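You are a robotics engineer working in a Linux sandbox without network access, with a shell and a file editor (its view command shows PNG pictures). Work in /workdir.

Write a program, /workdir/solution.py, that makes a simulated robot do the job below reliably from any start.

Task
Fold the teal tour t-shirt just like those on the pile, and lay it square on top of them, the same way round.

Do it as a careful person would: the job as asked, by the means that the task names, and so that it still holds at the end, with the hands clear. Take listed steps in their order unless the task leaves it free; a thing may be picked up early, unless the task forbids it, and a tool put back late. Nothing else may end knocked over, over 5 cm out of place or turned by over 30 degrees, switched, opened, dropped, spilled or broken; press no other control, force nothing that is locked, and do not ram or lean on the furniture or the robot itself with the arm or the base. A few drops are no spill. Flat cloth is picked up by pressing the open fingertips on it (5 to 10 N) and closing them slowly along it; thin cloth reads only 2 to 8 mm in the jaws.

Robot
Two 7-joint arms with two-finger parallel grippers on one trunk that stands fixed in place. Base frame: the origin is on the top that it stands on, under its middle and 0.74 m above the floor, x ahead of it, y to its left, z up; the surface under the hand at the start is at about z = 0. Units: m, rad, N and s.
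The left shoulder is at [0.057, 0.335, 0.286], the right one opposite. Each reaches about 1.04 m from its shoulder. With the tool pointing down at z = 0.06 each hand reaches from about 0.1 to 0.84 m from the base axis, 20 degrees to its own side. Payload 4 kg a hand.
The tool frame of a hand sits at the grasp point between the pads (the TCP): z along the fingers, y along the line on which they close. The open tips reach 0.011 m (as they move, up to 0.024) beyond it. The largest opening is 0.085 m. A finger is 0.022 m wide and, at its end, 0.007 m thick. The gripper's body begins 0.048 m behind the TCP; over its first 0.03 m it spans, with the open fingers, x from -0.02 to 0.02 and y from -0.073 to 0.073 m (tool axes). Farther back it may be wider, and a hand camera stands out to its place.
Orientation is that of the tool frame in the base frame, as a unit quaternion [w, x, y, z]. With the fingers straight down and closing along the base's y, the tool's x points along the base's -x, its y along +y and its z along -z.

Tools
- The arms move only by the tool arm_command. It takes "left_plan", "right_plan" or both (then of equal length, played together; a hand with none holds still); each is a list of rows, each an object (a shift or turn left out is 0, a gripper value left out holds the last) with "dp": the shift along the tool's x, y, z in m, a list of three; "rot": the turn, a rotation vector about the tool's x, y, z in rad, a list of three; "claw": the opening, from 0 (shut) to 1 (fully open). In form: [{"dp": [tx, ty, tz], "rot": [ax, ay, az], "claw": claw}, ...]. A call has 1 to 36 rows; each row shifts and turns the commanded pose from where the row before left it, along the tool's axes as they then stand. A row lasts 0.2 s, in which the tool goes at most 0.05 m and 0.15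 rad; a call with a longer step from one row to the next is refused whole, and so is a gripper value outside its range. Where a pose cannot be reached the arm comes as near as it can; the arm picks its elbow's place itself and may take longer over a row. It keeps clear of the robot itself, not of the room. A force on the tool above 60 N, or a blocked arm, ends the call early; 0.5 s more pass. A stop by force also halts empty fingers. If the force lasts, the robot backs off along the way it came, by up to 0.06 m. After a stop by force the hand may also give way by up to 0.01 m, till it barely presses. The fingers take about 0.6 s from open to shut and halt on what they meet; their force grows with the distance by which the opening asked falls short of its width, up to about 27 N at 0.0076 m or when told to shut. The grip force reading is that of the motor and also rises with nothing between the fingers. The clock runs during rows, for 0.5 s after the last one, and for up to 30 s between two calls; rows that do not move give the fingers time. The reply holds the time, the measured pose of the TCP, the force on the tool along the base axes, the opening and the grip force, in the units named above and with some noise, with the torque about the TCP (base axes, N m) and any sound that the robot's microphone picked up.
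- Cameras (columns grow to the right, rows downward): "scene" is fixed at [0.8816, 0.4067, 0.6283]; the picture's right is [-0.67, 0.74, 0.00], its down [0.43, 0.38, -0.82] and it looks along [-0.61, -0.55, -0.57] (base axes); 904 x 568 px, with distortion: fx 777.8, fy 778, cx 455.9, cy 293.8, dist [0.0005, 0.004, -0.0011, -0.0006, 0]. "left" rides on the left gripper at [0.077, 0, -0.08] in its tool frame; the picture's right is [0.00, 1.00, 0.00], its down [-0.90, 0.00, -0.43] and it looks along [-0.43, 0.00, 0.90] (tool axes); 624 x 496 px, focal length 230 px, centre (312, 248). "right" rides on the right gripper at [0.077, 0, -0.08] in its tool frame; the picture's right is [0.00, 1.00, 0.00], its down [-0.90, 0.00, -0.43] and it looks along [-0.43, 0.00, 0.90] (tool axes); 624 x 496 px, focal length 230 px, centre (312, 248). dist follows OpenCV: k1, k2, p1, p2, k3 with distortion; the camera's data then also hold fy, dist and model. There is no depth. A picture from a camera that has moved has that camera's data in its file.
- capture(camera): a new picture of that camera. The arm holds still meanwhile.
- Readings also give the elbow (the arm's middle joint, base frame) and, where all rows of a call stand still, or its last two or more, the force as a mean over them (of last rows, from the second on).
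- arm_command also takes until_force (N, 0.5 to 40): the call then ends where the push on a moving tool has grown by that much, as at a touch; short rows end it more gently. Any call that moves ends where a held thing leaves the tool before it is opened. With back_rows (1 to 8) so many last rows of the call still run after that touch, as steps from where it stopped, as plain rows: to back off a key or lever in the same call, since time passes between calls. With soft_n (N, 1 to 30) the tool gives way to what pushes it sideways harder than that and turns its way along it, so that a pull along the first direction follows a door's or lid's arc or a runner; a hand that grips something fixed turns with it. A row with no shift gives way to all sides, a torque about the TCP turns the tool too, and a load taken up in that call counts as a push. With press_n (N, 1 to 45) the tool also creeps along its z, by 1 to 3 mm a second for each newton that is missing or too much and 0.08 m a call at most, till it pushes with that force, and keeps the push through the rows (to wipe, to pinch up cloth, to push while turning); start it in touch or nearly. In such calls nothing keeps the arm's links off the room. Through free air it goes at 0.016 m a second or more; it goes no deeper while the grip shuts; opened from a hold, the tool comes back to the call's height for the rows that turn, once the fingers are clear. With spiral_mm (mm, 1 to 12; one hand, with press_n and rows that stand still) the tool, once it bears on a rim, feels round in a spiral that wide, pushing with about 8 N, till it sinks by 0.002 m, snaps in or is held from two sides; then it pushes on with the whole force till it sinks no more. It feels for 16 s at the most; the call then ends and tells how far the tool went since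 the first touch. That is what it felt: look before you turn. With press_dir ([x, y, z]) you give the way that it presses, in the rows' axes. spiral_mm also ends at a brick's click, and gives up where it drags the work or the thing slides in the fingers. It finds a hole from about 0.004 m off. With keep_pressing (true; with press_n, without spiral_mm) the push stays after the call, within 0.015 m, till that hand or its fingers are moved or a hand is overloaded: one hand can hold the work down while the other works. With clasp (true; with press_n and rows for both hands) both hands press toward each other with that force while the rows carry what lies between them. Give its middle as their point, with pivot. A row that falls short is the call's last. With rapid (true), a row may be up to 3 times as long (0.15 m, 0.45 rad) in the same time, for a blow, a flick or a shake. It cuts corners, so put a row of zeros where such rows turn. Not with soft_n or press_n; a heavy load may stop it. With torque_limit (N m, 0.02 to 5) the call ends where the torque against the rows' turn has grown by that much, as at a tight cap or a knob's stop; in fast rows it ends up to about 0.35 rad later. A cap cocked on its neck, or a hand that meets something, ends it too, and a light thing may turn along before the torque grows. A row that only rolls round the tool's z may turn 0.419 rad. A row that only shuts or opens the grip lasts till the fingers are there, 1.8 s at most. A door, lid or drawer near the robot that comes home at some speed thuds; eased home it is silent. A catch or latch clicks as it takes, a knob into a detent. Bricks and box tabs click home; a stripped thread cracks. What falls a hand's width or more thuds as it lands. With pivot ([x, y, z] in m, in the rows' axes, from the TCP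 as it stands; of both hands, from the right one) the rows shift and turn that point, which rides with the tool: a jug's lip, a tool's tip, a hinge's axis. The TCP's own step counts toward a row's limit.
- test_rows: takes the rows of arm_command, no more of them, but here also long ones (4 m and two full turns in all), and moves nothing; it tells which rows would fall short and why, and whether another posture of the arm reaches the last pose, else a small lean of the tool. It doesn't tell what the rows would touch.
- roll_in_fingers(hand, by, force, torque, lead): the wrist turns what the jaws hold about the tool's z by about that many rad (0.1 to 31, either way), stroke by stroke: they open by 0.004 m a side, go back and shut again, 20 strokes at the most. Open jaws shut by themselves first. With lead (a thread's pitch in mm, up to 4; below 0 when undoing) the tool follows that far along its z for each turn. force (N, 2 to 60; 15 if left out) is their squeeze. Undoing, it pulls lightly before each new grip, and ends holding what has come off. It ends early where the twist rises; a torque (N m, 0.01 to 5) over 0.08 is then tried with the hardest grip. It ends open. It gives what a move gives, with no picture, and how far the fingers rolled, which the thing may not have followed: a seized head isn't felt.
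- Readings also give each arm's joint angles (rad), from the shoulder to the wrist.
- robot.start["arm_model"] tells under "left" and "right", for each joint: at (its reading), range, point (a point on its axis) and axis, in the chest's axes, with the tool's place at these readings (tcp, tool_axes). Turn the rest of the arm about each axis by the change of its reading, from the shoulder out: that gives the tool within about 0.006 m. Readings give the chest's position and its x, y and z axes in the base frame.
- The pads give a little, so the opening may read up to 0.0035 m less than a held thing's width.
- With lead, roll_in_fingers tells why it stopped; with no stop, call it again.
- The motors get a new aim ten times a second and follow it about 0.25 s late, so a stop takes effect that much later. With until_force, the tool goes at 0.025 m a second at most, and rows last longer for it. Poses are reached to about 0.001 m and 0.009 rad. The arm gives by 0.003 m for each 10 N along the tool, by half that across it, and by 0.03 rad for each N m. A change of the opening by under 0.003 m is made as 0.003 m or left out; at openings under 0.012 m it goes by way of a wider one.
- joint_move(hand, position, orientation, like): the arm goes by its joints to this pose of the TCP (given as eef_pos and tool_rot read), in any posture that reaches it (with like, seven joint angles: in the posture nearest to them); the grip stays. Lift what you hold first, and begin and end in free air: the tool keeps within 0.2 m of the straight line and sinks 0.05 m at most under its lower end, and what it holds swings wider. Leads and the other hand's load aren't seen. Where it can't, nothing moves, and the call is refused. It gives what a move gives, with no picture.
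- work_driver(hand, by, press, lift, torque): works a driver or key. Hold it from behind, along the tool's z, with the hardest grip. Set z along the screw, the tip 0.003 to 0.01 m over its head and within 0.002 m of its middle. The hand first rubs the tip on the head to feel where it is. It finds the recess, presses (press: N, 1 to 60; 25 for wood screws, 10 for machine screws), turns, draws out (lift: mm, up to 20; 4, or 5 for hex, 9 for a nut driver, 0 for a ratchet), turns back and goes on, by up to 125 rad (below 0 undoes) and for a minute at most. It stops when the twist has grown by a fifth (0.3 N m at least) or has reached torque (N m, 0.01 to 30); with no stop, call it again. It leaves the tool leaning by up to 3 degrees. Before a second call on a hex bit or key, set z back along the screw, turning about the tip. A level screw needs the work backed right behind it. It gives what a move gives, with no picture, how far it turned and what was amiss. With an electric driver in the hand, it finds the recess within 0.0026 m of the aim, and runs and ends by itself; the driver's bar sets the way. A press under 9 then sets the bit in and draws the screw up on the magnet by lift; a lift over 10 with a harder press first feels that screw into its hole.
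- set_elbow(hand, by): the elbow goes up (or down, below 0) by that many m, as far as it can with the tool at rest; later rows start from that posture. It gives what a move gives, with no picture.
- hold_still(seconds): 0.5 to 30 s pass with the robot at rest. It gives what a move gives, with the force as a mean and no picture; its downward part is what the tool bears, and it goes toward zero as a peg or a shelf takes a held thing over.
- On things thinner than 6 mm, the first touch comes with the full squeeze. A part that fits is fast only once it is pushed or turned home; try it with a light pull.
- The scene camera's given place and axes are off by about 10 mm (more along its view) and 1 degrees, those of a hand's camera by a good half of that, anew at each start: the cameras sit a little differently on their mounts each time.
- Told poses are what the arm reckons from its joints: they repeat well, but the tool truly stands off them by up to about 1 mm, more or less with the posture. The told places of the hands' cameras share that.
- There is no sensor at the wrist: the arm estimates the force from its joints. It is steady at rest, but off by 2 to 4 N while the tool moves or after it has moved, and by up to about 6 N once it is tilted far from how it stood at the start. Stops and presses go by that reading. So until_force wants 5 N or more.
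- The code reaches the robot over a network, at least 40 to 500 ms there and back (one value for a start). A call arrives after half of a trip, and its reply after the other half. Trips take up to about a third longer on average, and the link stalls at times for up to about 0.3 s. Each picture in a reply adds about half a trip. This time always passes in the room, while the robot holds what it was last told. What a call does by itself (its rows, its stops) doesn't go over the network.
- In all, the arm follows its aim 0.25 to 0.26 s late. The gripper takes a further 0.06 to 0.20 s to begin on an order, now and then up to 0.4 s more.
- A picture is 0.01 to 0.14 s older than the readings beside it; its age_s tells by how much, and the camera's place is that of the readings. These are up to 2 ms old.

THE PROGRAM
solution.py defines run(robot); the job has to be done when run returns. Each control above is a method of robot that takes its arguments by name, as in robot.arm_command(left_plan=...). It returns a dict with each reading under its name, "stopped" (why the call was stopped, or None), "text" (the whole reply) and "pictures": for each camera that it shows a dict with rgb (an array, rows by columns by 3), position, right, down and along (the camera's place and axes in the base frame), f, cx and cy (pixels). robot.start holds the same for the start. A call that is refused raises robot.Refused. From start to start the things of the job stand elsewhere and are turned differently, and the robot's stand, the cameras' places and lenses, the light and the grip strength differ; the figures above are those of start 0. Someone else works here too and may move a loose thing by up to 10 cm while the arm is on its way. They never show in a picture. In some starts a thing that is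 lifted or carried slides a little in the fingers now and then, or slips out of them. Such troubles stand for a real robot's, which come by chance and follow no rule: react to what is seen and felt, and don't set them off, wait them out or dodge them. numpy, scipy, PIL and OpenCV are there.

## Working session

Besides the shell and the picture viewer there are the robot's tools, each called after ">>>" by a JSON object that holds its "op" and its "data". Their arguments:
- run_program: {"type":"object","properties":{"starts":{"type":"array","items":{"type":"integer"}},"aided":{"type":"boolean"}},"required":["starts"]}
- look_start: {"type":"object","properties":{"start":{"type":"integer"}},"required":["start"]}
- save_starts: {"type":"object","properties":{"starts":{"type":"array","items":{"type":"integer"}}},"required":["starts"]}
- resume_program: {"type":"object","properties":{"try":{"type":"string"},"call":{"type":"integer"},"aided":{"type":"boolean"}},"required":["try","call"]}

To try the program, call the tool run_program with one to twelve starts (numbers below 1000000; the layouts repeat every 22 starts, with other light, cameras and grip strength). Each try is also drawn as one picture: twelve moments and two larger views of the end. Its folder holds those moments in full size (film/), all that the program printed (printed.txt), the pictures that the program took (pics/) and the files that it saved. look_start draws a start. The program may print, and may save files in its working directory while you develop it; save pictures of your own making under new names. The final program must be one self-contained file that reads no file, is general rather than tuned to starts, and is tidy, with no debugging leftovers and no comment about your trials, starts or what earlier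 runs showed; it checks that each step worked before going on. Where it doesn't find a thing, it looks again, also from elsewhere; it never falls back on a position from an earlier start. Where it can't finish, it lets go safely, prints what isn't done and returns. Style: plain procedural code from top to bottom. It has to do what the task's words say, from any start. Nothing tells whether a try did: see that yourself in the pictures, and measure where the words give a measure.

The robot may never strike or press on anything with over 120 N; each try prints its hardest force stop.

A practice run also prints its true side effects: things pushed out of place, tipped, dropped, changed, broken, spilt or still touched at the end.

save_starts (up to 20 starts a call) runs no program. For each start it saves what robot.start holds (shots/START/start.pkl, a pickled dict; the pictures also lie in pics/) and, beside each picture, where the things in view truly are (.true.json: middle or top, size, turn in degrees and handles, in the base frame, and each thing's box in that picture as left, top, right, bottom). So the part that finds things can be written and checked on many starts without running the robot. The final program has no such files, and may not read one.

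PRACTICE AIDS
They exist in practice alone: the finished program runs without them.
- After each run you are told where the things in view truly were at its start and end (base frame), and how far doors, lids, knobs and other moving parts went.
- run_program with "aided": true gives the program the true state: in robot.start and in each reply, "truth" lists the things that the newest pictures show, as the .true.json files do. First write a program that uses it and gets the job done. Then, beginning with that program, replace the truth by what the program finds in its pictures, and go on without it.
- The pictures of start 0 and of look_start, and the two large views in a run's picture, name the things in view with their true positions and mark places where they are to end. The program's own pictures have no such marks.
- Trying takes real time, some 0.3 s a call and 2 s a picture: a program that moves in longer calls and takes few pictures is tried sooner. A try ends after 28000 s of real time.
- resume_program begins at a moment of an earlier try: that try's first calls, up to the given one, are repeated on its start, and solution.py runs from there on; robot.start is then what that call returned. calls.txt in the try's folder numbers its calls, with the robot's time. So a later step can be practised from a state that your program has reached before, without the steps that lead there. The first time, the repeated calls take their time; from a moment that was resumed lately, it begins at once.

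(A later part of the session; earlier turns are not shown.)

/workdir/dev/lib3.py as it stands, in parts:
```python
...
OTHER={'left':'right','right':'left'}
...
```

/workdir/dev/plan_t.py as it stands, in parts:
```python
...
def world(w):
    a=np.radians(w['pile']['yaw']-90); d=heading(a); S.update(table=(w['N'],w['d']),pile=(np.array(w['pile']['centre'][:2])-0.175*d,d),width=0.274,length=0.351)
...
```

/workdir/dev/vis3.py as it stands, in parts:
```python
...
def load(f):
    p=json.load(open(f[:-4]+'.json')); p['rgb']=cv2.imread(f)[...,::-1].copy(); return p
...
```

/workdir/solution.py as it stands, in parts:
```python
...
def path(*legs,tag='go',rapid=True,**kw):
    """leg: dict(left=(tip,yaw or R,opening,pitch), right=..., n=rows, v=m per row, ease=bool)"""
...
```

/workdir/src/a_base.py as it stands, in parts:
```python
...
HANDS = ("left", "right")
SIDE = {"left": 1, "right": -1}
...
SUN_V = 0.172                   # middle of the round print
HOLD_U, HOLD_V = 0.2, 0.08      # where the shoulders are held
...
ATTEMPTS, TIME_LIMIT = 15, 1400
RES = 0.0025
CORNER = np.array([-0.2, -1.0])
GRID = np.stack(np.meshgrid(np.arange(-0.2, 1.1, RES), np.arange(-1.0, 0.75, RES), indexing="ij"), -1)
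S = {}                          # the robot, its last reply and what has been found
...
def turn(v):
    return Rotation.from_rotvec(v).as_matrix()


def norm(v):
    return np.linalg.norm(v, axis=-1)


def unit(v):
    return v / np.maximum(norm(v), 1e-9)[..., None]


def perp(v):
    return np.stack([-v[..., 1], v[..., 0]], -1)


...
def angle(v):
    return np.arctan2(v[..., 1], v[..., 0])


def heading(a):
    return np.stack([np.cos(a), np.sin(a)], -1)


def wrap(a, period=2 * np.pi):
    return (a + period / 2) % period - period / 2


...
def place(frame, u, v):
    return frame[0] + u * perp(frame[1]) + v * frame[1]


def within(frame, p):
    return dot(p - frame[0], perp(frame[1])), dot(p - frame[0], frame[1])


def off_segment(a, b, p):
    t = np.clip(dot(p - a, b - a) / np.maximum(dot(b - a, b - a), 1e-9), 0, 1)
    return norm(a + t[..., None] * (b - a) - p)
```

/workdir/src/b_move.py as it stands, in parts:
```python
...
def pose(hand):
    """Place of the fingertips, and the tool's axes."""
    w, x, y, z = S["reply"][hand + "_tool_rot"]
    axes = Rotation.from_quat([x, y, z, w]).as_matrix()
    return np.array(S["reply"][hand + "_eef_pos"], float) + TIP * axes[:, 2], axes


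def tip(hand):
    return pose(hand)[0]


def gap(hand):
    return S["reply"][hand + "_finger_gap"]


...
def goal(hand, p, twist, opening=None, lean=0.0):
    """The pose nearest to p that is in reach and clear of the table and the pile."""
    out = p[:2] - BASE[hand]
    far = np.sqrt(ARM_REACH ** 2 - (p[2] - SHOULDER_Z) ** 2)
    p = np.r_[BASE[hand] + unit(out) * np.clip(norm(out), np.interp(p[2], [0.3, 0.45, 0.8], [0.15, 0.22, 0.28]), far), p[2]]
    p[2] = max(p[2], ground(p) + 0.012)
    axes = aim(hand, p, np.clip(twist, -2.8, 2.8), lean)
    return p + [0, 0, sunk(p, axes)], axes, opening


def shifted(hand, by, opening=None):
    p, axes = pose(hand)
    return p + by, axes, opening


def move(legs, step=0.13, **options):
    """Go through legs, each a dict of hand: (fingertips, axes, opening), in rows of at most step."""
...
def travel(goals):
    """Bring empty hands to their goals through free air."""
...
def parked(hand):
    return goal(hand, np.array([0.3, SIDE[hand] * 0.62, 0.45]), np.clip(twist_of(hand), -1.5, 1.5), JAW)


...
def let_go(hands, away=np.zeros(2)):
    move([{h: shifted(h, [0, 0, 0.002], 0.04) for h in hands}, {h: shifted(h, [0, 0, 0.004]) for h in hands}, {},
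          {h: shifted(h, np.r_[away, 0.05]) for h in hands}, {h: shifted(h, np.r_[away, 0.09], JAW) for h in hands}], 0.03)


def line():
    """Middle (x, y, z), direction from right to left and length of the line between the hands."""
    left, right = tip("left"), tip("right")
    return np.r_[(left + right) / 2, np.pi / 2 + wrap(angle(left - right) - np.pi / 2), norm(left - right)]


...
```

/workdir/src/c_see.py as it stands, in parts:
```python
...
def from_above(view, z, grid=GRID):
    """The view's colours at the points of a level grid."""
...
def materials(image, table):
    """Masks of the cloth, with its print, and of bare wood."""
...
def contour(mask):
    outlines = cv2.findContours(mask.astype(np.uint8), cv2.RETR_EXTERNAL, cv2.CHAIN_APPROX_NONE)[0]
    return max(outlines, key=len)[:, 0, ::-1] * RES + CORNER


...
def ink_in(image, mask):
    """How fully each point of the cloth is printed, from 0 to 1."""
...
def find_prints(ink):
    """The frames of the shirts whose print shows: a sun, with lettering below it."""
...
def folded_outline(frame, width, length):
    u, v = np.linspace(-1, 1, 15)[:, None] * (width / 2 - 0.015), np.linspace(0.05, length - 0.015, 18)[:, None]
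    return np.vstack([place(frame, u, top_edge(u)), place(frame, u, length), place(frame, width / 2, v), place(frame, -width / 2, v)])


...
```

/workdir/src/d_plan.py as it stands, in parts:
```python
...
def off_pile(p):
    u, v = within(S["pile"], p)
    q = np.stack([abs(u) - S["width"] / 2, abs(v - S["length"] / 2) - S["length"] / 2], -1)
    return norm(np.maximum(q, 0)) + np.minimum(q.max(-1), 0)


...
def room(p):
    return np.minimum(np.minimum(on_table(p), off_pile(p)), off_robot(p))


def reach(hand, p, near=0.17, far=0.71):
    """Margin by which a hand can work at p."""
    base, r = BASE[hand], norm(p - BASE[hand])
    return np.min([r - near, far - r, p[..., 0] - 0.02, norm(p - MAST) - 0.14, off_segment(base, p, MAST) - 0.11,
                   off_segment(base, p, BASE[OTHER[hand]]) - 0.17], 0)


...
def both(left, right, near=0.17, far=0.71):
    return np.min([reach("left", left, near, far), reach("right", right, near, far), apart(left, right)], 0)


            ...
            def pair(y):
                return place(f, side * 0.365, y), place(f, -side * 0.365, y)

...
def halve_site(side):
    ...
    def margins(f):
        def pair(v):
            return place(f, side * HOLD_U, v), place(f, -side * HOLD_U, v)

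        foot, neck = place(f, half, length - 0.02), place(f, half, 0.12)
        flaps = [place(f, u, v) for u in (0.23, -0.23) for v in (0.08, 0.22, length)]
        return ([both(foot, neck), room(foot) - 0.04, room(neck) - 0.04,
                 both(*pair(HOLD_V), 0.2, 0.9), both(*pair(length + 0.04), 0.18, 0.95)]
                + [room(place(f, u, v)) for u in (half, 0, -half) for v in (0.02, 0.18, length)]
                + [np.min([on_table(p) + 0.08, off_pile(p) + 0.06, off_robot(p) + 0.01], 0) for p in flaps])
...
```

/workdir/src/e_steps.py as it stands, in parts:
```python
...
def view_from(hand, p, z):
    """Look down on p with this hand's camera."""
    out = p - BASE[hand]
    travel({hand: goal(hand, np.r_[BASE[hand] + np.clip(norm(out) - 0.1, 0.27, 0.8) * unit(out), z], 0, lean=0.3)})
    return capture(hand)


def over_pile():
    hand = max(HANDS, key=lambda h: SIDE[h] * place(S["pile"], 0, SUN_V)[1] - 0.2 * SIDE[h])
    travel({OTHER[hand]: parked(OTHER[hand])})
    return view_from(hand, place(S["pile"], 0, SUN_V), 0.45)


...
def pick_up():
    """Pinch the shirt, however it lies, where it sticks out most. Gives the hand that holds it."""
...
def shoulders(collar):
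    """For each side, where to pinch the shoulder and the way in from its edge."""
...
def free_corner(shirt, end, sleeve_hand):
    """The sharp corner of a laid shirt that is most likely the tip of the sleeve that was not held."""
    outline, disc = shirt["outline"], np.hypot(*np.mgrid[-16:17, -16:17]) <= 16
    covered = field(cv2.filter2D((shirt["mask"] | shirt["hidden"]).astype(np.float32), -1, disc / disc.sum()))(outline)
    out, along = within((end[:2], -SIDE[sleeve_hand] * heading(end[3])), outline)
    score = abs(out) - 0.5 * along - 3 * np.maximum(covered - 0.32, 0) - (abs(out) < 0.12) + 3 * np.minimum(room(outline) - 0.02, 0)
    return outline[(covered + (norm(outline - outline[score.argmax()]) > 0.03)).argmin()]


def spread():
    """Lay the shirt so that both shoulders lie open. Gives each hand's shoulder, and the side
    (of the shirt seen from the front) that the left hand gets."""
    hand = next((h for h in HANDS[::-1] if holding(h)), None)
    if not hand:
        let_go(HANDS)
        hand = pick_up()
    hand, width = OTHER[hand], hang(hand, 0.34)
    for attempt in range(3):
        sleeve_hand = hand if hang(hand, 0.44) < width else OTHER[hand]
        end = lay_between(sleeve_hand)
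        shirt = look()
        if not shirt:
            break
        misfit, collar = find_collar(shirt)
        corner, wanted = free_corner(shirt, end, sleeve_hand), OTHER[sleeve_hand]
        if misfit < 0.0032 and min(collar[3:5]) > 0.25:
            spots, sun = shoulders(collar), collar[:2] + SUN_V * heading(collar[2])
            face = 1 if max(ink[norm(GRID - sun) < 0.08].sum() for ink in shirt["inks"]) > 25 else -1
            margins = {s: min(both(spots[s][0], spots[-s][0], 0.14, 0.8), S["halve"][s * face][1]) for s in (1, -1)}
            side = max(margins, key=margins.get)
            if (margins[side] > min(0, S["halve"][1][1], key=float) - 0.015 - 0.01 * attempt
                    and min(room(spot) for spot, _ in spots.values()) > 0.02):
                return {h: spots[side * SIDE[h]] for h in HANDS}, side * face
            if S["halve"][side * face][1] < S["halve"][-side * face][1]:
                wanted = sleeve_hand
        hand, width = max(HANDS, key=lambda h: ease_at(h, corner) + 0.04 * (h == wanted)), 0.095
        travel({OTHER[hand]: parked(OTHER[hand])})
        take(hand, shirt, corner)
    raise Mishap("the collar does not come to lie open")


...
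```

View /workdir/pics/s2.png

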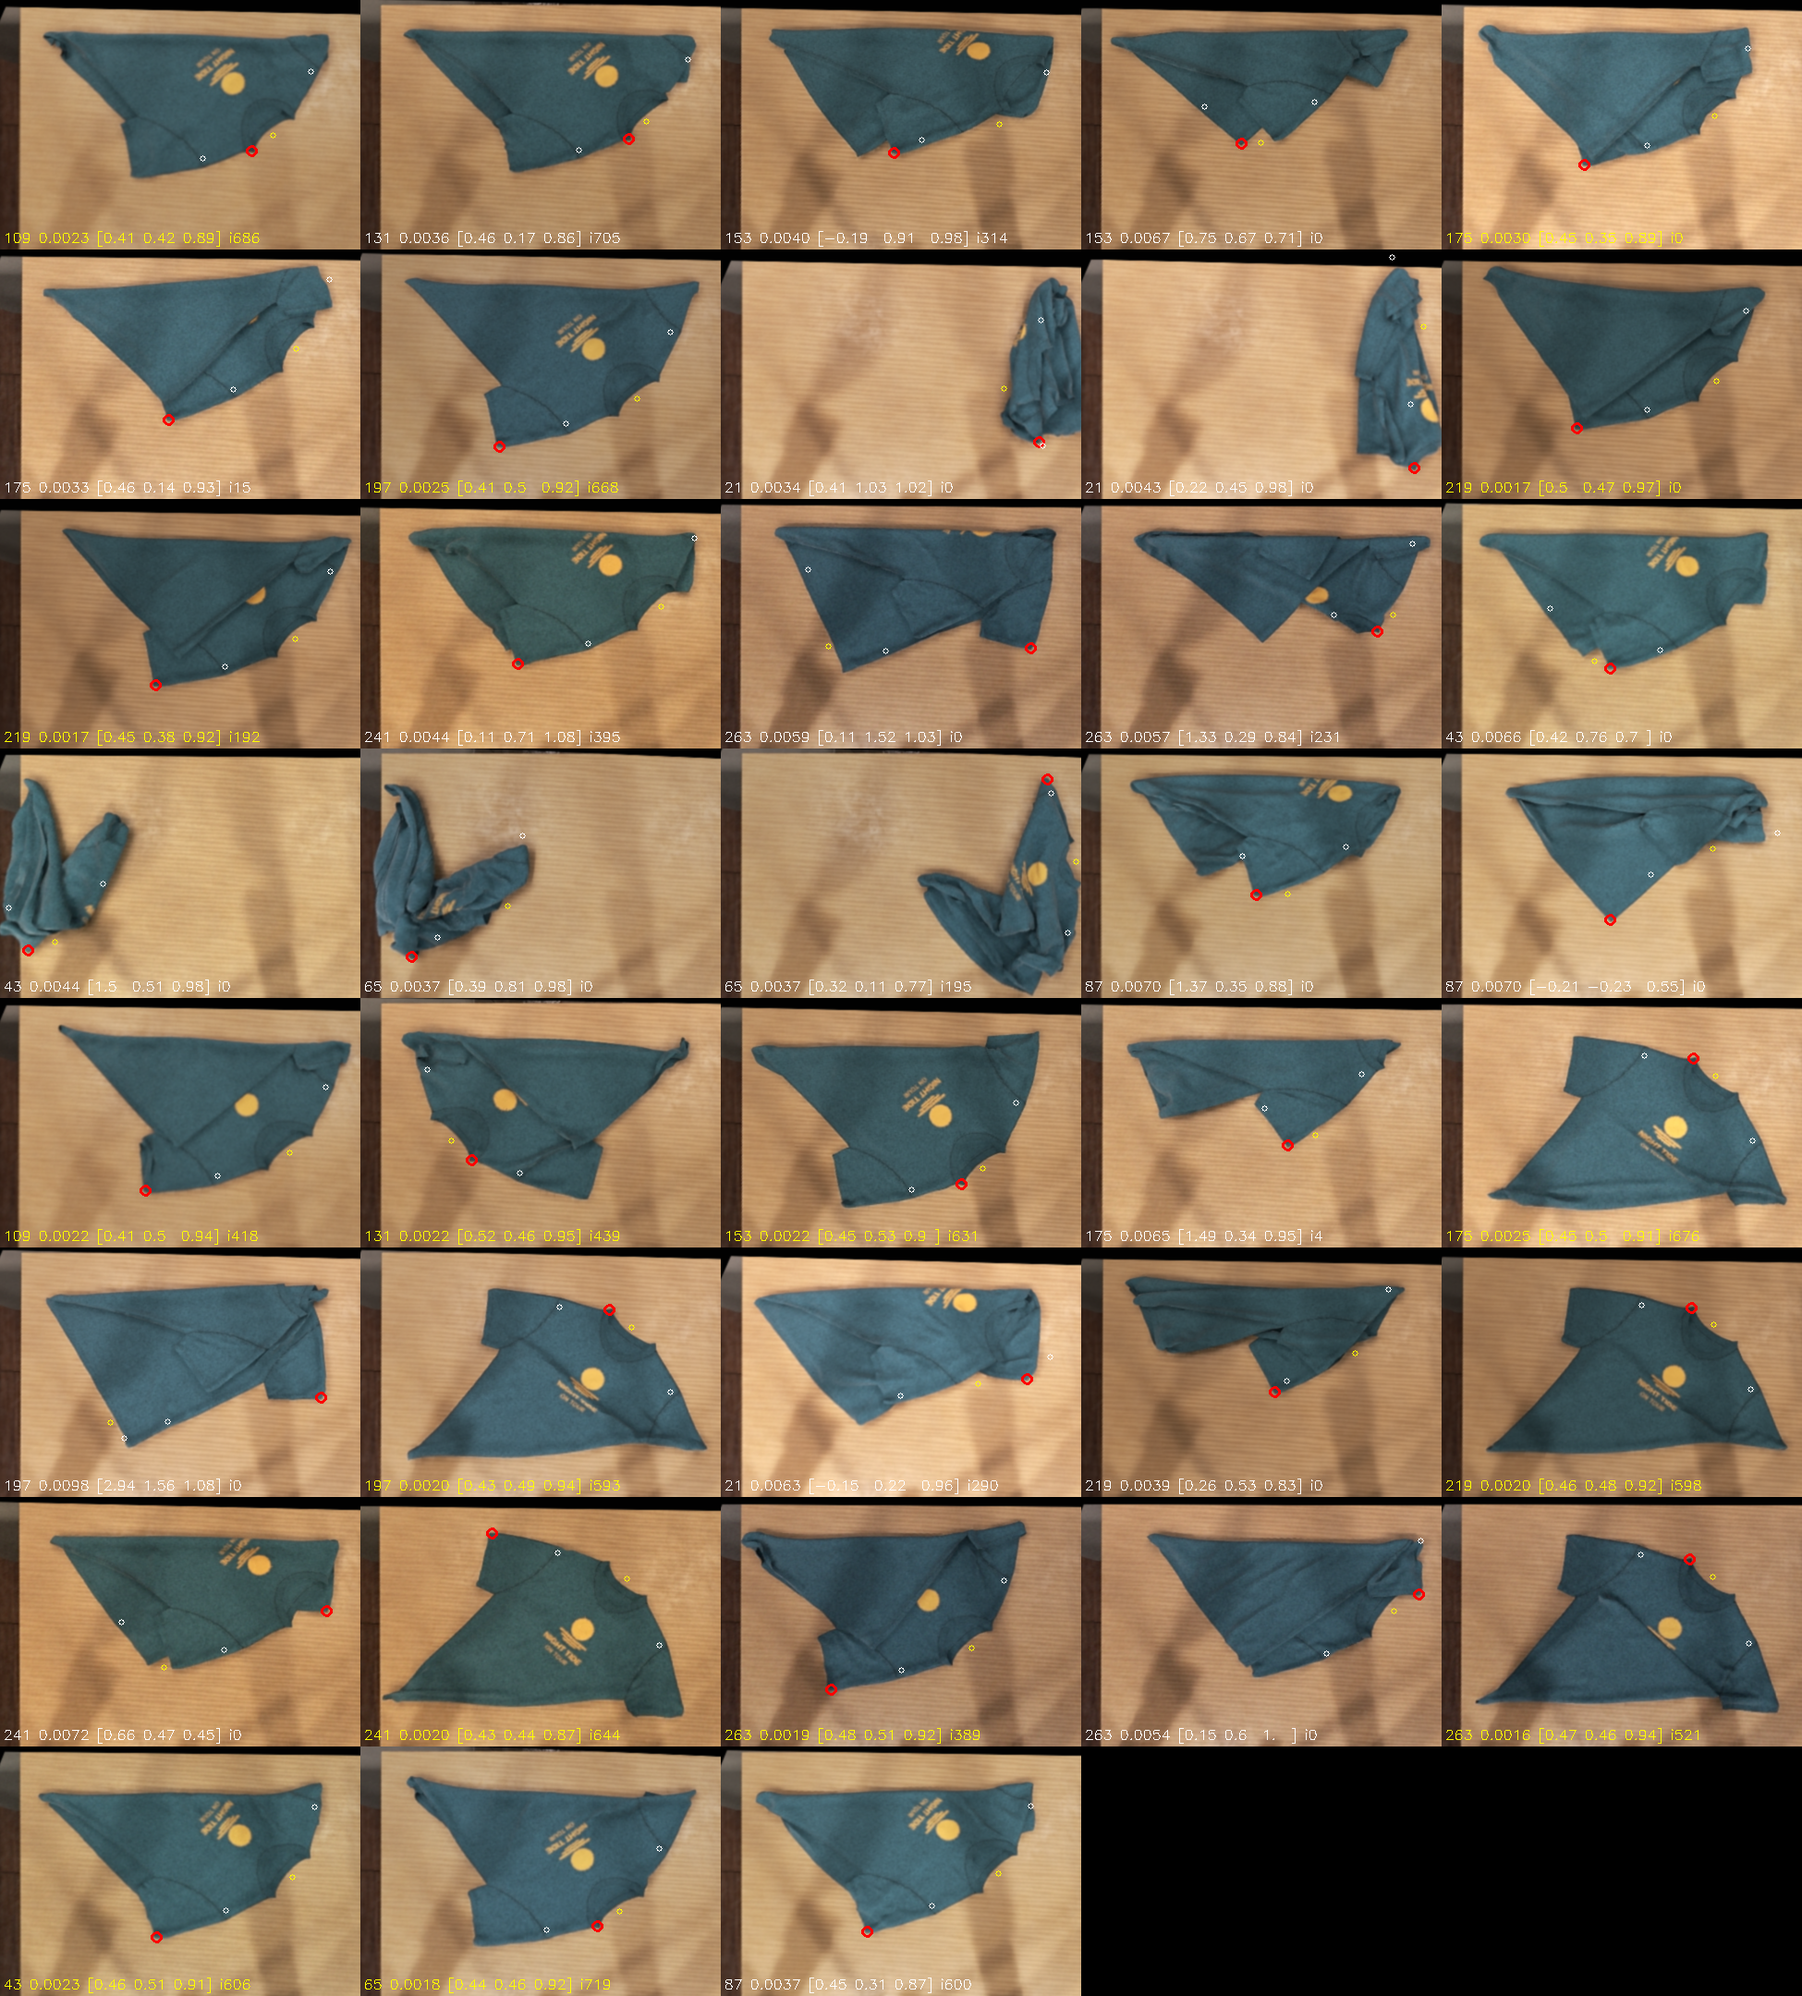

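```bash
cd /workdir; python3 - <<'E'
s=open('src/e_steps.py').read()
s=s.replace("np.hypot(*np.mgrid[-16:17, -16:17]) <= 16","np.hypot(*np.mgrid[-26:27, -26:27]) <= 26").replace("3 * np.maximum(covered - 0.32, 0)","6 * np.maximum(covered - 0.29, 0)")
a=s.index("        if misfit < 0.0032"); b=s.index("        hand, width = max(HANDS")
s=s[:a]+'''        if misfit < 0.0028 + 0.0004 * attempt and min(collar[3:5]) > 0.25:
            spots, sun = shoulders(collar), collar[:2] + SUN_V * heading(collar[2])
            face = 1 if max(ink[norm(GRID - sun) < 0.08].sum() for ink in shirt["inks"]) > 25 else -1
            margins = {s: min(both(spots[s][0], spots[-s][0], 0.14, 0.8) + 0.04, S["halve"][s * face][1]) for s in (1, -1)}
            side, best = max(margins, key=margins.get), max(margin for _, margin in S["halve"].values())
            if margins[side] >= min(best, 0.02) - 0.012 * attempt and min(room(spot) for spot, _ in spots.values()) > 0.02:
                return {h: spots[side * SIDE[h]] for h in HANDS}, side * face
            if S["halve"][side * face][1] < best:
                wanted = sleeve_hand        # the other hand then gets each corner, which turns the shirt over
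'''+s[b:]
open('src/e_steps.py','w').write(s)
E
cat > dev/tail.py <<'E'


# ======== development logging ========
import time, pickle, traceback
D = {'k': 0, 't0': time.time(), 'T': None, 'P': None}
def log(*a):
    with open('log.txt', 'a') as f: print(*a, file=f)
def r3(v): return np.round(np.array(v, float), 3).tolist()
def truth(r):
    for x in r.get('truth') or []:
        if 'teal' in x['name']: D['T'] = x
        elif 'folded' in x['name'] and x['centre'][2] > 0.04:
            if D['P'] is None or D['P']['centre'] != x['centre']: log('   PILE', x['centre'], x['yaw'])
            D['P'] = x
class Spy:
    def __init__(s, robot): s.robot, s.start, s.Refused = robot, robot.start, robot.Refused; truth(robot.start); s.n = 0
    def note(s, r, tag):
        import sys
        f, names = sys._getframe(2), []
        while f and len(names) < 3:
            if f.f_code.co_name not in ('move', 'wrapped', 'sweep'): names.append(f.f_code.co_name)
            f = f.f_back
        truth(r); S['reply'] = r; s.n += 1
        log(s.n, '<'.join(names[:2]), tag, 'w%.0f' % (time.time() - D['t0']), 't', r.get('time'), (r.get('stopped') or '')[:110], *['| %s %s F%s g%.4f' % (h[0], r3(tip(h)), np.round(r[h + '_contact_force']).astype(int).tolist(), gap(h)) for h in HANDS])
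        log('     Q', *[np.round(r[h + '_joint angles'], 2).tolist() for h in HANDS])
        if 'short' in r['text'] or 'clear of' in r['text']: log('   TEXT', r['text'][:300].replace('\n', ' '))
        return r
    def arm_command(s, **k):
        if time.time() - D['t0'] > WALL: raise TimeoutError('wall')
        want = {}
        for h in HANDS:
            p, R = np.array(S['reply'][h + '_eef_pos']), pose(h)[1]
            for row in k.get(h + '_plan', []): p, R = p + R @ row['dp'], R @ turn(row['rot'])
            want[h] = p
        r = s.note(s.robot.arm_command(**k), '/%d' % len(k.get('left_plan') or k['right_plan']))
        e = [norm(want[h] - r[h + '_eef_pos']) for h in HANDS]
        if max(e) > 0.009 and not r['stopped']: log('   ERR', r3(e))
        return r
    def joint_move(s, **k):
        try: return s.note(s.robot.joint_move(**k), k['hand'][0])
        except s.Refused as e: log('   REFUSED', k['hand'], r3(k['position']), str(e)[:200]); raise
    def capture(s, **k):
        r = s.robot.capture(**k); truth(r); s.n += 1; return r
def save(name, image, marks=(), outline=None, data=None):
    v = np.uint8(np.clip(image, 0, 255)); px = lambda P: tuple(map(int, (np.array(P[:2]) - CORNER)[::-1] / RES + 0.5))
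    if outline is not None:
        for P in outline: cv2.circle(v, px(P), 0, (255, 255, 255), -1)
    if D['T']:
        for P in D['T']['own_corners'] + [D['T']['neck']]: cv2.circle(v, px(P), 2, (255, 0, 0), -1)
    for P in marks: cv2.circle(v, px(P), 3, (255, 255, 255), 1)
    D['k'] += 1; D['last'] = ('top%02d_%s.png' % (D['k'], name), v); cv2.imwrite(D['last'][0], v[60:500, 30:620][::-1, ::-1, ::-1])
    pickle.dump(dict(data=data, T=D['T'], P=D['P'], S={k: v for k, v in S.items() if k not in ('robot', 'reply', 'inside')}), open('look%02d_%s.pkl' % (D['k'], name), 'wb'))
    log('  SAVE', D['k'], name, D['T'] and {k: D['T'][k] for k in ('own_corners', 'neck', 'top_z', 'corners')})
def mark(points, colour=(255, 255, 0)):
    if 'last' in D:
        for P in points: cv2.circle(D['last'][1], tuple(map(int, (np.array(P[:2]) - CORNER)[::-1] / RES + 0.5)), 3, colour, 1)
        cv2.imwrite(D['last'][0], D['last'][1][60:500, 30:620][::-1, ::-1, ::-1])
def hook(name, after=None, before=None):
    old = globals()[name]
    def wrapped(*a, **k):
        if before: before(*a, **k)
        try: r = old(*a, **k)
        except Mishap as e:
            if not hasattr(e, 'told'): e.told = 1; log('  MISHAP', name, e)
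            raise
        if after: after(r, *a, **k)
        return r
    globals()[name] = wrapped
def stage(name): return lambda *a, **k: (D.update(stage=name), log('==', name))
for n in ('pick_up', 'hang', 'lay_between', 'halve', 'stack', 'check', 'survey'): hook(n, before=stage(n))
hook('spread')
hook('hang', lambda r, *a: log('  END WIDTH %.3f' % r))
hook('find_shirt', lambda r, views, z: save(D['stage'], from_above(views[-1], z), outline=r and r['outline'][::2], data=views))
hook('find_collar', lambda r, s: log('  COLLAR %.4f' % r[0], r[1] is not None and r3(r[1])))
hook('pinch', before=lambda poses, *a: mark([p[0] for p in poses.values()]))
hook('lay_between', lambda r, h: log('  LINE', h, r3(r), 'side', S['spread'][h][2]))
hook('spread', lambda r: log('  SPREAD side', r[1]))
def told_pile(r, *a):
    log('  PILEFIT', r3(place(S['pile'], 0, S['length'] / 2)), '%.1f' % (np.degrees(angle(S['pile'][1])) + 90), r3([S['width'], S['length'], S['top']]), 'margins', [round(float(v[1]), 3) for k in ('hang', 'spread', 'halve') for v in S[k].values()])
hook('measure_pile', told_pile)
def told_print(f, shirt):
    if not f: return
    u, v = within(f, shirt['points']); mark([place(f, a, b) for a in (-.137, .137) for b in (0.03, .352)] + [place(f, a, 0) for a in (-.077, .077)], (255, 255, 255))
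    log('  PRINT', r3(f[0]), '%.1f' % np.degrees(angle(f[1])), 'u', r3([u.min(), u.max()]), 'vmin %.3f' % v.min(), 'L', r3([v[abs(u - a) < 0.01].max(initial=0) for a in (.137, 0, -.137)]), 'top', r3([v[abs(u - a) < 0.005].min(initial=1) for a in (.137, .077, 0, -.077, -.137)]), 'truth', D['T'] and [r3(within(f, np.array(p[:2]))) for p in D['T']['own_corners'] + [D['T']['neck']]])
hook('print_frame', told_print)
def after_stack(r, *a):
    view = over_pile(); image = from_above(view, S['top'] + 0.015); extra = [view, view_from('left', S['shirt'], 0.3) if SIDEVIEW else None]
    save('stacked', image, outline=folded_outline(S['pile'], S['width'], S['length']), data=extra)
    mask = materials(image, S['inside'] > 0.03)[0] & (S['inside'] > -0.1) & (off_pile(GRID) < 0.15)
    for f in find_prints(ink_in(image, mask)): log('  RESULT sun', r3(within(S['pile'], place(f, 0, SUN_V))), 'turn %.1f' % np.degrees(wrap(angle(f[1]) - angle(S['pile'][1]))))
    log('  RESULT out %.3f' % off_pile(contour(ndi.binary_opening(mask, iterations=2))).max(), D['T'] and {k: [r3(within(S['pile'], np.array(p[:2]))) for p in (D['T'][k] if k != 'neck' else [D['T'][k]])] for k in ('corners', 'own_corners', 'neck')}, D['T'] and D['T']['top_z'])
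    D['stacks'] = D.get('stacks', 0) + 1
    if D['stacks'] >= STACKS: globals()['TIME_LIMIT'] = 0
hook('stack', after_stack)
real_run = run
def run(robot):
    D['t0'] = time.time()
    try: variant(robot); real_run(Spy(robot))
    except Exception: log(traceback.format_exc()); print(traceback.format_exc()[-400:])
WALL, STACKS, SIDEVIEW = 3300, 1, False
def variant(robot): pass
E
cat > dev/build.sh <<'E'
#!/bin/sh
# usage: build.sh [extra tail files]  -> solution.py
cd /workdir; cat src/a_base.py src/b_move.py src/c_see.py src/d_plan.py src/e_steps.py "$@" > ${OUT:-solution.py}
E
chmod +x dev/build.sh; tail -c 200 src/d_plan.py | od -c | tail -3
cat > dev/mock6.py <<'E'
import sys,os,pickle; sys.path[:0]=['/workdir/dev']
import kin
exec(''.join(open('/workdir/src/%s.py'%n).read() for n in('a_base','b_move','c_see','d_plan','e_steps')))
W=pickle.load(open('/workdir/dev/world.pkl','rb')); st={}
HALF=[(0,0.021),(0.04,0.017),(0.062,0.009),(0.077,0),(0.206,0.066),(0.361,0.189),(0.268,0.305),(0.23,0.286),(0.233,0.665)]; FULL=HALF+[(-u,v) for u,v in HALF[::-1]]
def poly(P):
    m=np.zeros(GRID.shape[:2],np.uint8); cv2.fillPoly(m,[np.int32(((np.array(P)-CORNER)/RES)[:,::-1].round())],1); return m>0
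def find_shirt(views,z):
    k=st['state']; ink=np.zeros(GRID.shape[:2])
    if k=='gone': return None
    if k=='heap': c=np.array(w['heap']['centre'][:2]); m=(norm(GRID-c)<0.1)|poly([w['heap']['neck'][:2],c+[0,0.06],w['heap']['own_corners'][0][:2],c-[0,0.06]])
    if k=='hang': f=S['hang'][st['hand']][0]; v=st['v']; m=poly([place(f,0.04,v),place(f,0.08,v+0.25),place(f,-0.08,v+0.25)]+([place(f,-0.08,v)] if st['n']%2==0 else []))
    if k=='diag':
        m=poly([place(st['F'],*p) for p in FULL])&((GRID-st['end'])@st['out']>-0.02)
        if st['face']>0: ink[norm(GRID-place(st['F'],0,SUN_V))<0.03]=1
    if k=='half': m=poly([place(st['F'],*p) for p in FULL])&(within(st['F'],GRID)[1]<0.351)
    hid=off_pile(GRID)<0.015; m&=~hid&(S['inside']>-0.01)
    return dict(mask=m,points=GRID[m],outline=contour(m),hidden=hid,inks=[ink])
def capture(h): return h,None
calibrate=lambda v:None; find_table=lambda v:(w['N'],w['d']); pile_height=lambda a,v:0.055; from_above=lambda *a:None; materials=lambda *a:(None,GRID[...,0]>9); print_frame=lambda s:st['F']
def find_pile(v,near=None):
    d=heading(np.radians(w['pile']['yaw']-90)); return (np.array(w['pile']['centre'][:2])-0.175*d,d),0.274,0.351
def check(): over_pile()
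oh,ol,ov=hang,lay_between,lay
def hang(h,low): st.update(state='hang',hand=h,n=st['n']+1,v=0.1 if st['n']==0 else 0.0); return oh(h,low)
def lay_between(h):
    if SLEEVE: h=SLEEVE
    e=ol(h); n=S['spread'][h][0][1]; x=-SIDE[h]*heading(e[3]); o=e[:2]-0.365*x
    a,b=o+0.058*x+0.19*n,o+0.36*x+0.44*n; l=unit(b-a); d=perp(l)*np.sign(perp(l)@-n); st.update(state='diag',F=((a+b)/2-0.066*d,d),end=e[:2],out=n,face=-S['spread'][h][2]*CHIR); return e
def lay(end,out,track):
    ov(end,out,track); st.update(state='half',F=(end[:2]-HOLD_V*out,out))
    want={h:end[:2]+SIDE[h]*end[4]/2*heading(end[3]) for h in HANDS}
    short=max(norm(goal(h,np.r_[want[h]+s*out,end[2]+z],0)[0][:2]-want[h]-s*out) for h in HANDS for s,z in track)
    if short>0.01: print('   clipped by %.3f'%short,sys._getframe(1).f_code.co_name)
def halve(spots,side,old=halve): print('   halve side',side,'t %.0f'%m.t); return old(spots,side)
class M(kin.Mock):
    def arm_command(s,**k):
        s.flag=False; r=super().arm_command(**k)
        if s.flag:
            f=sys._getframe(2); names=[]
            while f and f.f_code.co_name!='run': names.append(f.f_code.co_name); f=f.f_back
            print('        in','<'.join(names[:4]),[np.round(r[h+'_eef_pos'],2).tolist() for h in HANDS],[r[h+'_joint angles'] for h in HANDS] if V else '')
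        return r
SLEEVE=os.environ.get('SLEEVE'); CHIR=int(os.environ.get('CHIR',1)); V=os.environ.get('V'); ATTEMPTS=1
for i in (list(map(int,sys.argv[1:])) or range(22)):
    w=W[i]; m=M(i); m.start['time']=0; st.clear(); st.update(state='heap',n=0); print('=====',i); run(m); print('   t %.0f'%m.t)
E
time python3 dev/mock6.py 0 3 2>&1 | cut -c1-220; python3 dev/col_t.py; python3 -c "
import cv2; im=cv2.imread('/workdir/pics/s2.png'); cv2.imwrite('/workdir/pics/s2.png',cv2.resize(im,None,fx=.55,fy=.55,interpolation=cv2.INTER_AREA))"
```

```text
0000260   r   n       b   e   s   t   _   s   i   t   e   (   m   a   r
0000300   g   i   n   s   )  \n  \n  \n
0000310
===== 0
   !!!!  {'left': array([0.017, 0.058]), 'right': array([0., 0.])} gap 0.67 low 0.66 post 0.34
        in let_go<spread [[0.3, 0.62, 0.55], [0.58, -0.3, 0.56]] 
   clipped by 0.018 lay_between
   halve side 1 t 159
   clipped by 0.058 stack
   !!!!  {'left': array([0.017, 0.058]), 'right': array([0., 0.])} gap 0.67 low 0.66 post 0.34
        in let_go<withdraw [[0.3, 0.62, 0.55], [0.58, -0.3, 0.56]] 
The shirt lies folded on the pile.
   t 256
===== 3
   !!!!  {'left': array([0.017, 0.058]), 'right': array([0., 0.])} gap 0.66 low 0.69 post 0.34
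        in let_go<spread [[0.3, 0.62, 0.55], [0.31, -0.25, 0.56]] 
   halve side 1 t 160
   clipped by 0.022 halve
   !!!!  {'left': array([0.017, 0.058]), 'right': array([0., 0.])} gap 0.66 low 0.69 post 0.34
        in let_go<withdraw [[0.3, 0.62, 0.55], [0.31, -0.25, 0.56]] 
The shirt lies folded on the pile.
   t 262
38
real	0m4.718s
user	0m4.808s
sys	0m0.120s
```

View /workdir/pics/s2.png

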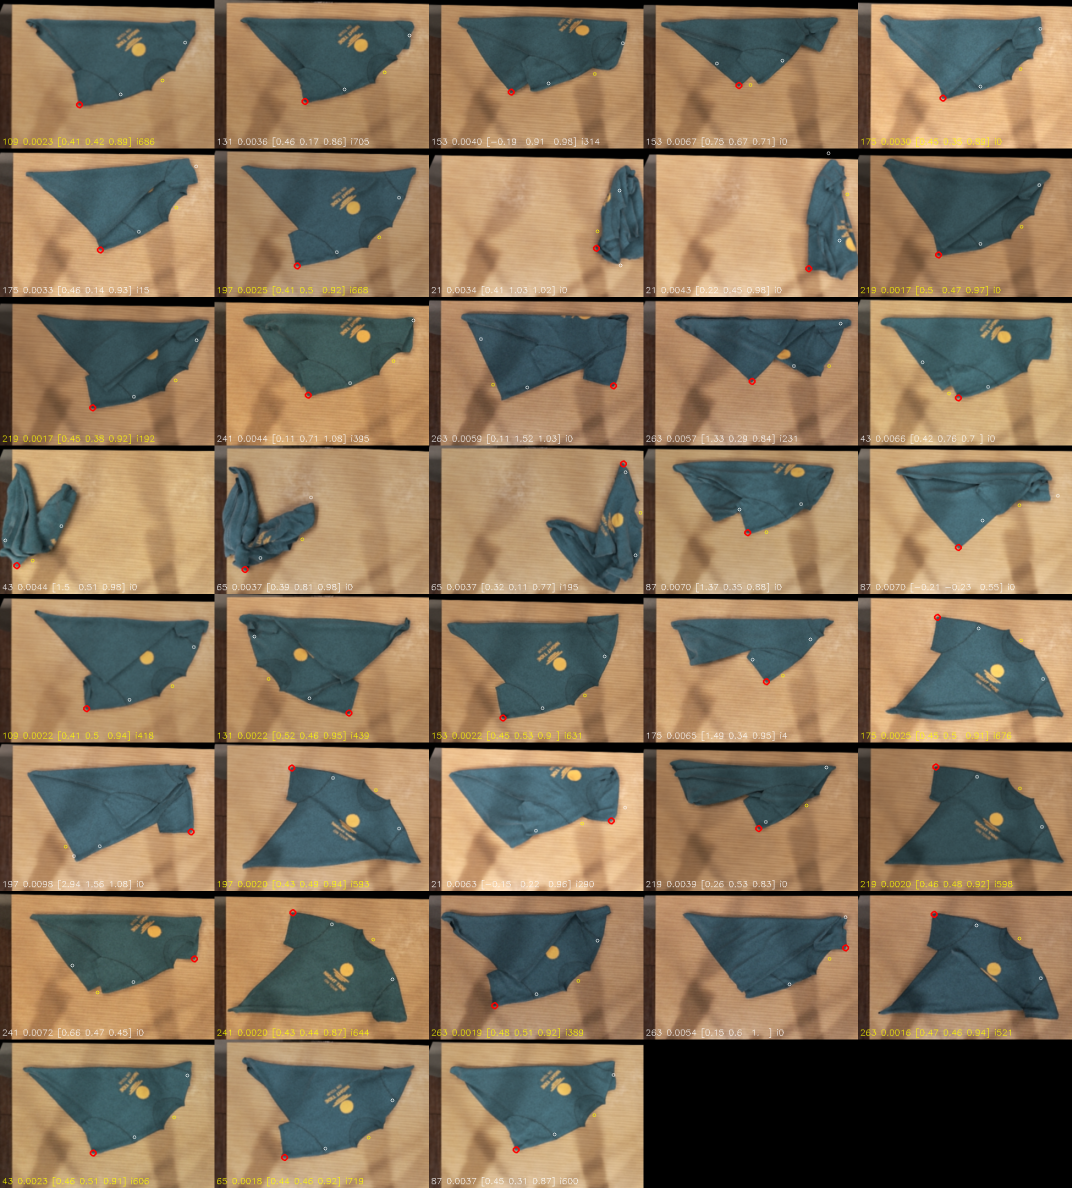

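```bash
cd /workdir; python3 - <<'E'
s=open('src/e_steps.py').read()
s=s.replace('''        let_go(HANDS)
        hand = pick_up()''','''        open_hands()
        hand = pick_up()''').replace('''    let_go(HANDS)
    travel({h: parked(h) for h in HANDS})''','''    open_hands()
    travel({h: parked(h) for h in HANDS})''')
open('src/e_steps.py','w').write(s)
s=open('src/b_move.py').read()
s=s.replace('''def line():
''','''def open_hands():
    shut = [h for h in HANDS if gap(h) < 0.9 * JAW]
    if shut:
        move([{h: shifted(h, [0, 0, 0.003], JAW) for h in shut}, {}, {}], 0.03)


def line():
''')
open('src/b_move.py','w').write(s)
E
python3 dev/mock6.py 2>&1 | grep -v "^The shirt lies" | cut -c1-200
```

```text
===== 0
   clipped by 0.018 lay_between
   halve side 1 t 156
   clipped by 0.058 stack
   t 250
===== 1
   clipped by 0.018 lay_between
   halve side 1 t 155
   clipped by 0.044 stack
   t 249
===== 2
   clipped by 0.095 lay_between
   halve side 1 t 159
   clipped by 0.044 halve
   t 254
===== 3
   halve side 1 t 158
   clipped by 0.022 halve
   t 257
===== 4
   clipped by 0.011 lay_between
   halve side 1 t 154
   clipped by 0.067 stack
   t 250
===== 5
   !!!!  {'left': array([0., 0.]), 'right': array([0., 0.])} gap 0.41 low 0.33 post 0.08
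        in sweep<lay<lay<lay_between [[0.01, 0.17, 0.03], [0.01, -0.56, 0.04]] 
   !!!!  {'left': array([0., 0.]), 'right': array([0., 0.])} gap 0.42 low 0.33 post 0.09
        in let_go<lay<lay<lay_between [[-0.01, 0.17, 0.12], [-0.01, -0.56, 0.13]] 
   halve side 1 t 162
   clipped by 0.027 stack
   t 265
===== 6
   halve side 1 t 156
   t 252
===== 7
   clipped by 0.026 lay_between
   halve side 1 t 157
   clipped by 0.107 stack
   t 252
===== 8
   clipped by 0.099 lay_between
   halve side 1 t 158
   clipped by 0.044 halve
   t 255
===== 9
   halve side 1 t 155
   clipped by 0.023 halve
   t 252
===== 10
   clipped by 0.018 lay_between
   halve side 1 t 155
   t 250
===== 11
   clipped by 0.013 lay_between
   halve side 1 t 157
   t 257
===== 12
   halve side 1 t 158
   t 255
===== 13
   clipped by 0.035 lay_between
   halve side 1 t 157
   t 253
===== 14
   clipped by 0.091 lay_between
   halve side 1 t 160
   !!!!  {'left': array([0., 0.]), 'right': array([0.   , 0.001])} gap 0.32 low 0.34 post 0.09
        in sweep<lay<lay<halve [[0.06, 0.12, 0.04], [0.23, -0.22, 0.05]] 
   !!!!  {'left': array([0., 0.]), 'right': array([0., 0.])} gap 0.34 low 0.34 post 0.07
        in let_go<lay<lay<halve [[0.04, 0.12, 0.13], [0.21, -0.23, 0.14]] 
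   clipped by 0.059 halve
   t 258
===== 15
   !!!!  {'left': array([0., 0.]), 'right': array([0., 0.])} gap 0.41 low 0.33 post 0.08
        in sweep<lay<lay<lay_between [[0.02, 0.16, 0.03], [0.15, -0.56, 0.04]] 
   !!!!  {'left': array([0., 0.]), 'right': array([0., 0.])} gap 0.41 low 0.33 post 0.07
        in let_go<lay<lay<lay_between [[0.0, 0.16, 0.12], [0.13, -0.56, 0.13]] 
   halve side 1 t 162
   clipped by 0.156 stack
   t 265
===== 16
   clipped by 0.026 lay_between
   halve side 1 t 154
   t 250
===== 17
   clipped by 0.094 lay_between
   halve side 1 t 164
   clipped by 0.099 stack
   t 260
===== 18
   clipped by 0.018 lay_between
   halve side 1 t 156
   clipped by 0.011 stack
   t 252
===== 19
   halve side 1 t 154
   t 251
===== 20
   !!!!  {'left': array([0., 0.]), 'right': array([0., 0.])} gap 0.41 low 0.33 post 0.08
        in sweep<lay<lay<lay_between [[0.03, 0.14, 0.04], [0.28, -0.54, 0.04]] 
   !!!!  {'left': array([0., 0.]), 'right': array([0., 0.])} gap 0.41 low 0.34 post 0.07
        in let_go<lay<lay<lay_between [[0.01, 0.14, 0.13], [0.27, -0.55, 0.13]] 
   halve side 1 t 156
   clipped by 0.206 stack
   t 253
===== 21
   halve side 1 t 163
   clipped by 0.314 stack
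   t 259
```

```bash
cd /workdir; python3 - <<'E'
s=open('src/d_plan.py').read()
s=s.replace('''    base, r = BASE[hand], norm(p - BASE[hand])
    return np.min([r - near, far - r, p[..., 0] - 0.02, norm(p - MAST) - 0.14, off_segment(base, p, MAST) - 0.11,
                   off_segment(base, p, BASE[OTHER[hand]]) - 0.17], 0)''','''    base, r = BASE[hand], norm(p - BASE[hand])
    wrist = base + unit(p - base) * np.maximum(r, 0.27)[..., None]
    return np.min([r - near, far - r, p[..., 0] - 0.02, norm(p - MAST) - 0.14, off_segment(base, wrist, MAST) - 0.12,
                   off_segment(base, p, BASE[OTHER[hand]]) - 0.17], 0)''').replace("both(*pair(HOLD_V), 0.2, 0.9)","both(*pair(HOLD_V + 0.06), 0.22, 0.9), both(*pair(HOLD_V), far=0.9)")
open('src/d_plan.py','w').write(s)
s=open('src/b_move.py').read()
s=s.replace('''    p = np.r_[BASE[hand] + unit(out) * np.clip(norm(out), np.interp(p[2], [0.3, 0.45, 0.8], [0.15, 0.22, 0.28]), far), p[2]]
''','''    near = np.interp(p[2], [0.3, 0.45, 0.62, 0.8], [0.15, 0.19, 0.22, 0.28])
    p = np.r_[BASE[hand] + unit(out) * np.clip(norm(out), near, far), p[2]]
''')
open('src/b_move.py','w').write(s)
E
python3 dev/mock6.py 2>&1 | grep -v "^The shirt lies\|^   t \|halve side 1" | cut -c1-200 | paste -s | sed 's/=====/\n/g'; echo; SLEEVE=left python3 dev/mock6.py 2>&1 | grep -v "^The shirt lies\|^   t \|halve side 1\|stack" | cut -c1-200 | paste -s | sed 's/=====/\n/g';  CHIR=-1 python3 dev/mock6.py 2>&1 | grep -v "^The shirt lies\|^   t \|clipped" | cut -c1-200 | paste -s | sed 's/=====/\n/g'
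```

```text
 0	   clipped by 0.011 lay_between	   clipped by 0.058 stack	
 1	   clipped by 0.011 lay_between	   clipped by 0.044 stack	
 2	   clipped by 0.067 lay_between	
 3	
 4	   clipped by 0.067 stack	
 5	   clipped by 0.060 lay_between	   clipped by 0.027 stack	
 6	
 7	   clipped by 0.021 lay_between	   clipped by 0.107 stack	
 8	   clipped by 0.071 lay_between	
 9	
 10	   clipped by 0.011 lay_between	
 11	
 12	
 13	   clipped by 0.069 lay_between	
 14	   clipped by 0.063 lay_between	
 15	   clipped by 0.060 lay_between	   clipped by 0.156 stack	
 16	   clipped by 0.021 lay_between	
 17	   clipped by 0.066 lay_between	   clipped by 0.099 stack	
 18	   clipped by 0.011 lay_between	   clipped by 0.011 stack	
 19	
 20	   clipped by 0.066 lay_between	   clipped by 0.206 stack	
 21	   clipped by 0.314 stack


 0	
 1	
 2	   clipped by 0.016 lay_between	
 3	   clipped by 0.032 lay_between	
 4	
 5	   !!!!  {'left': array([0., 0.]), 'right': array([0.003, 0.009])} gap 0.35 low 0.61 post 0.21	        in lay_between<lay_between<spread [[0.31, -0.11, 0.57], [0.37, -0.84, 0.57]] 	   !!!!  {'left': array([0., 0.]), 'right': array([0., 0.])} gap 0.32 low 0.66 post 0.10	        in sweep<glide<lay<lay [[0.1, -0.14, 0.52], [0.17, -0.87, 0.52]] 	   !!!!  {'left': array([0., 0.]), 'right': array([0., 0.])} gap 0.29 low 0.34 post 0.10	        in sweep<lay<lay<lay_between [[0.56, -0.1, 0.04], [0.63, -0.83, 0.04]] 	
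 6	   clipped by 0.016 lay_between	
 7	
 8	
 9	   clipped by 0.034 lay_between	
 10	
 11	   clipped by 0.014 lay_between	
 12	   clipped by 0.024 lay_between	
 13	   !!!!  {'left': array([0., 0.]), 'right': array([0.004, 0.014])} gap 0.38 low 0.59 post 0.22	        in lay_between<lay_between<spread [[0.24, 0.03, 0.57], [0.77, -0.47, 0.57]] 	
 14	The shirt is not folded neatly on the pile: the collar does not come to lie open	
 15	
 16	
 17	
 18	
 19	   clipped by 0.024 lay_between	
 20	
 21

 0	   halve side -1 t 155	
 1	   halve side -1 t 155	
 2	   halve side 1 t 295	   !!!!  {'left': array([0., 0.]), 'right': array([0., 0.])} gap 0.09 low 0.40 post 0.08	        in pinch<lift_line<halve<halve [[0.08, -0.18, 0.09], [0.4, 0.04, 0.09]] 	   !!!!  {'left': array([0., 0.]), 'right': array([0., 0.])} gap 0.09 low 0.33 post 0.09	        in pinch<lift_line<halve<halve [[0.08, -0.18, 0.02], [0.4, 0.04, 0.02]] 	   !!!!  {'left': array([0., 0.]), 'right': array([0., 0.])} gap 0.02 low 0.35 post 0.09	        in sweep<glide<lift_line<halve [[0.19, -0.32, 0.69], [0.5, -0.12, 0.7]] 	   !!!!  {'left': array([0., 0.]), 'right': array([0., 0.])} gap 0.03 low 0.68 post 0.11	        in sweep<glide<lay<lay [[0.16, 0.14, 0.65], [0.38, -0.2, 0.65]] 	
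 3	   halve side -1 t 225	
 4	   halve side -1 t 154	
 5	   !!!!  {'left': array([0., 0.]), 'right': array([0.003, 0.009])} gap 0.34 low 0.61 post 0.21	        in lay_between<lay_between<spread [[0.31, -0.11, 0.57], [0.37, -0.84, 0.57]] 	   !!!!  {'left': array([0., 0.]), 'right': array([0., 0.])} gap 0.32 low 0.65 post 0.10	        in sweep<glide<lay<lay [[0.1, -0.14, 0.52], [0.17, -0.87, 0.52]] 	   !!!!  {'left': array([0., 0.]), 'right': array([0., 0.])} gap 0.29 low 0.34 post 0.10	        in sweep<lay<lay<lay_between [[0.56, -0.1, 0.04], [0.63, -0.83, 0.04]] 	   halve side -1 t 303	
 6	   halve side -1 t 156	
 7	   halve side -1 t 157	
 8	   halve side -1 t 294	
 9	   halve side -1 t 222	
 10	   halve side -1 t 222	
 11	   halve side -1 t 222	   !!!!  {'left': array([0., 0.]), 'right': array([0., 0.])} gap 0.13 low 0.41 post 0.26	        in sweep<lay<lay<stack [[0.69, 0.22, 0.1], [0.51, 0.1, 0.1]] 	   !!!!  {'left': array([0., 0.]), 'right': array([0., 0.])} gap 0.12 low 0.41 post 0.26	        in let_go<lay<lay<stack [[0.68, 0.23, 0.19], [0.5, 0.12, 0.19]] 	
 12	   halve side -1 t 158	
 13	   !!!!  {'left': array([0., 0.]), 'right': array([0.004, 0.014])} gap 0.36 low 0.59 post 0.22	        in lay_between<lay_between<spread [[0.24, 0.03, 0.57], [0.77, -0.47, 0.57]] 	   halve side -1 t 290	
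 14	The shirt is not folded neatly on the pile: the collar does not come to lie open	
 15	   halve side -1 t 304	
 16	   halve side -1 t 223	
 17	   halve side -1 t 164	
 18	   halve side -1 t 156	
 19	   halve side -1 t 154	
 20	   halve side -1 t 161	
 21	   halve side -1 t 163
```

```bash
cd /workdir; python3 - <<'E'
s=open('src/e_steps.py').read()
s=s.replace("margins = {s: min(both(spots[s][0], spots[-s][0], 0.14, 0.8) + 0.04, S[\"halve\"][s * face][1]) for s in (1, -1)}","margins = {s: S[\"halve\"][s * face][1] + 9 * min(both(spots[s][0], spots[-s][0], 0.14, 0.8) + 0.015, 0) for s in (1, -1)}")
open('src/e_steps.py','w').write(s)
E
cat > dev/x15.py <<'E'
TIME_LIMIT, HALVE_TOLERANCE, WALL = 330, 0.045, 3200
E
dev/build.sh dev/tail.py dev/x15.py; python3 -c "import solution"; wc solution.py
```

```text
 1098  7099 53557 solution.py
```

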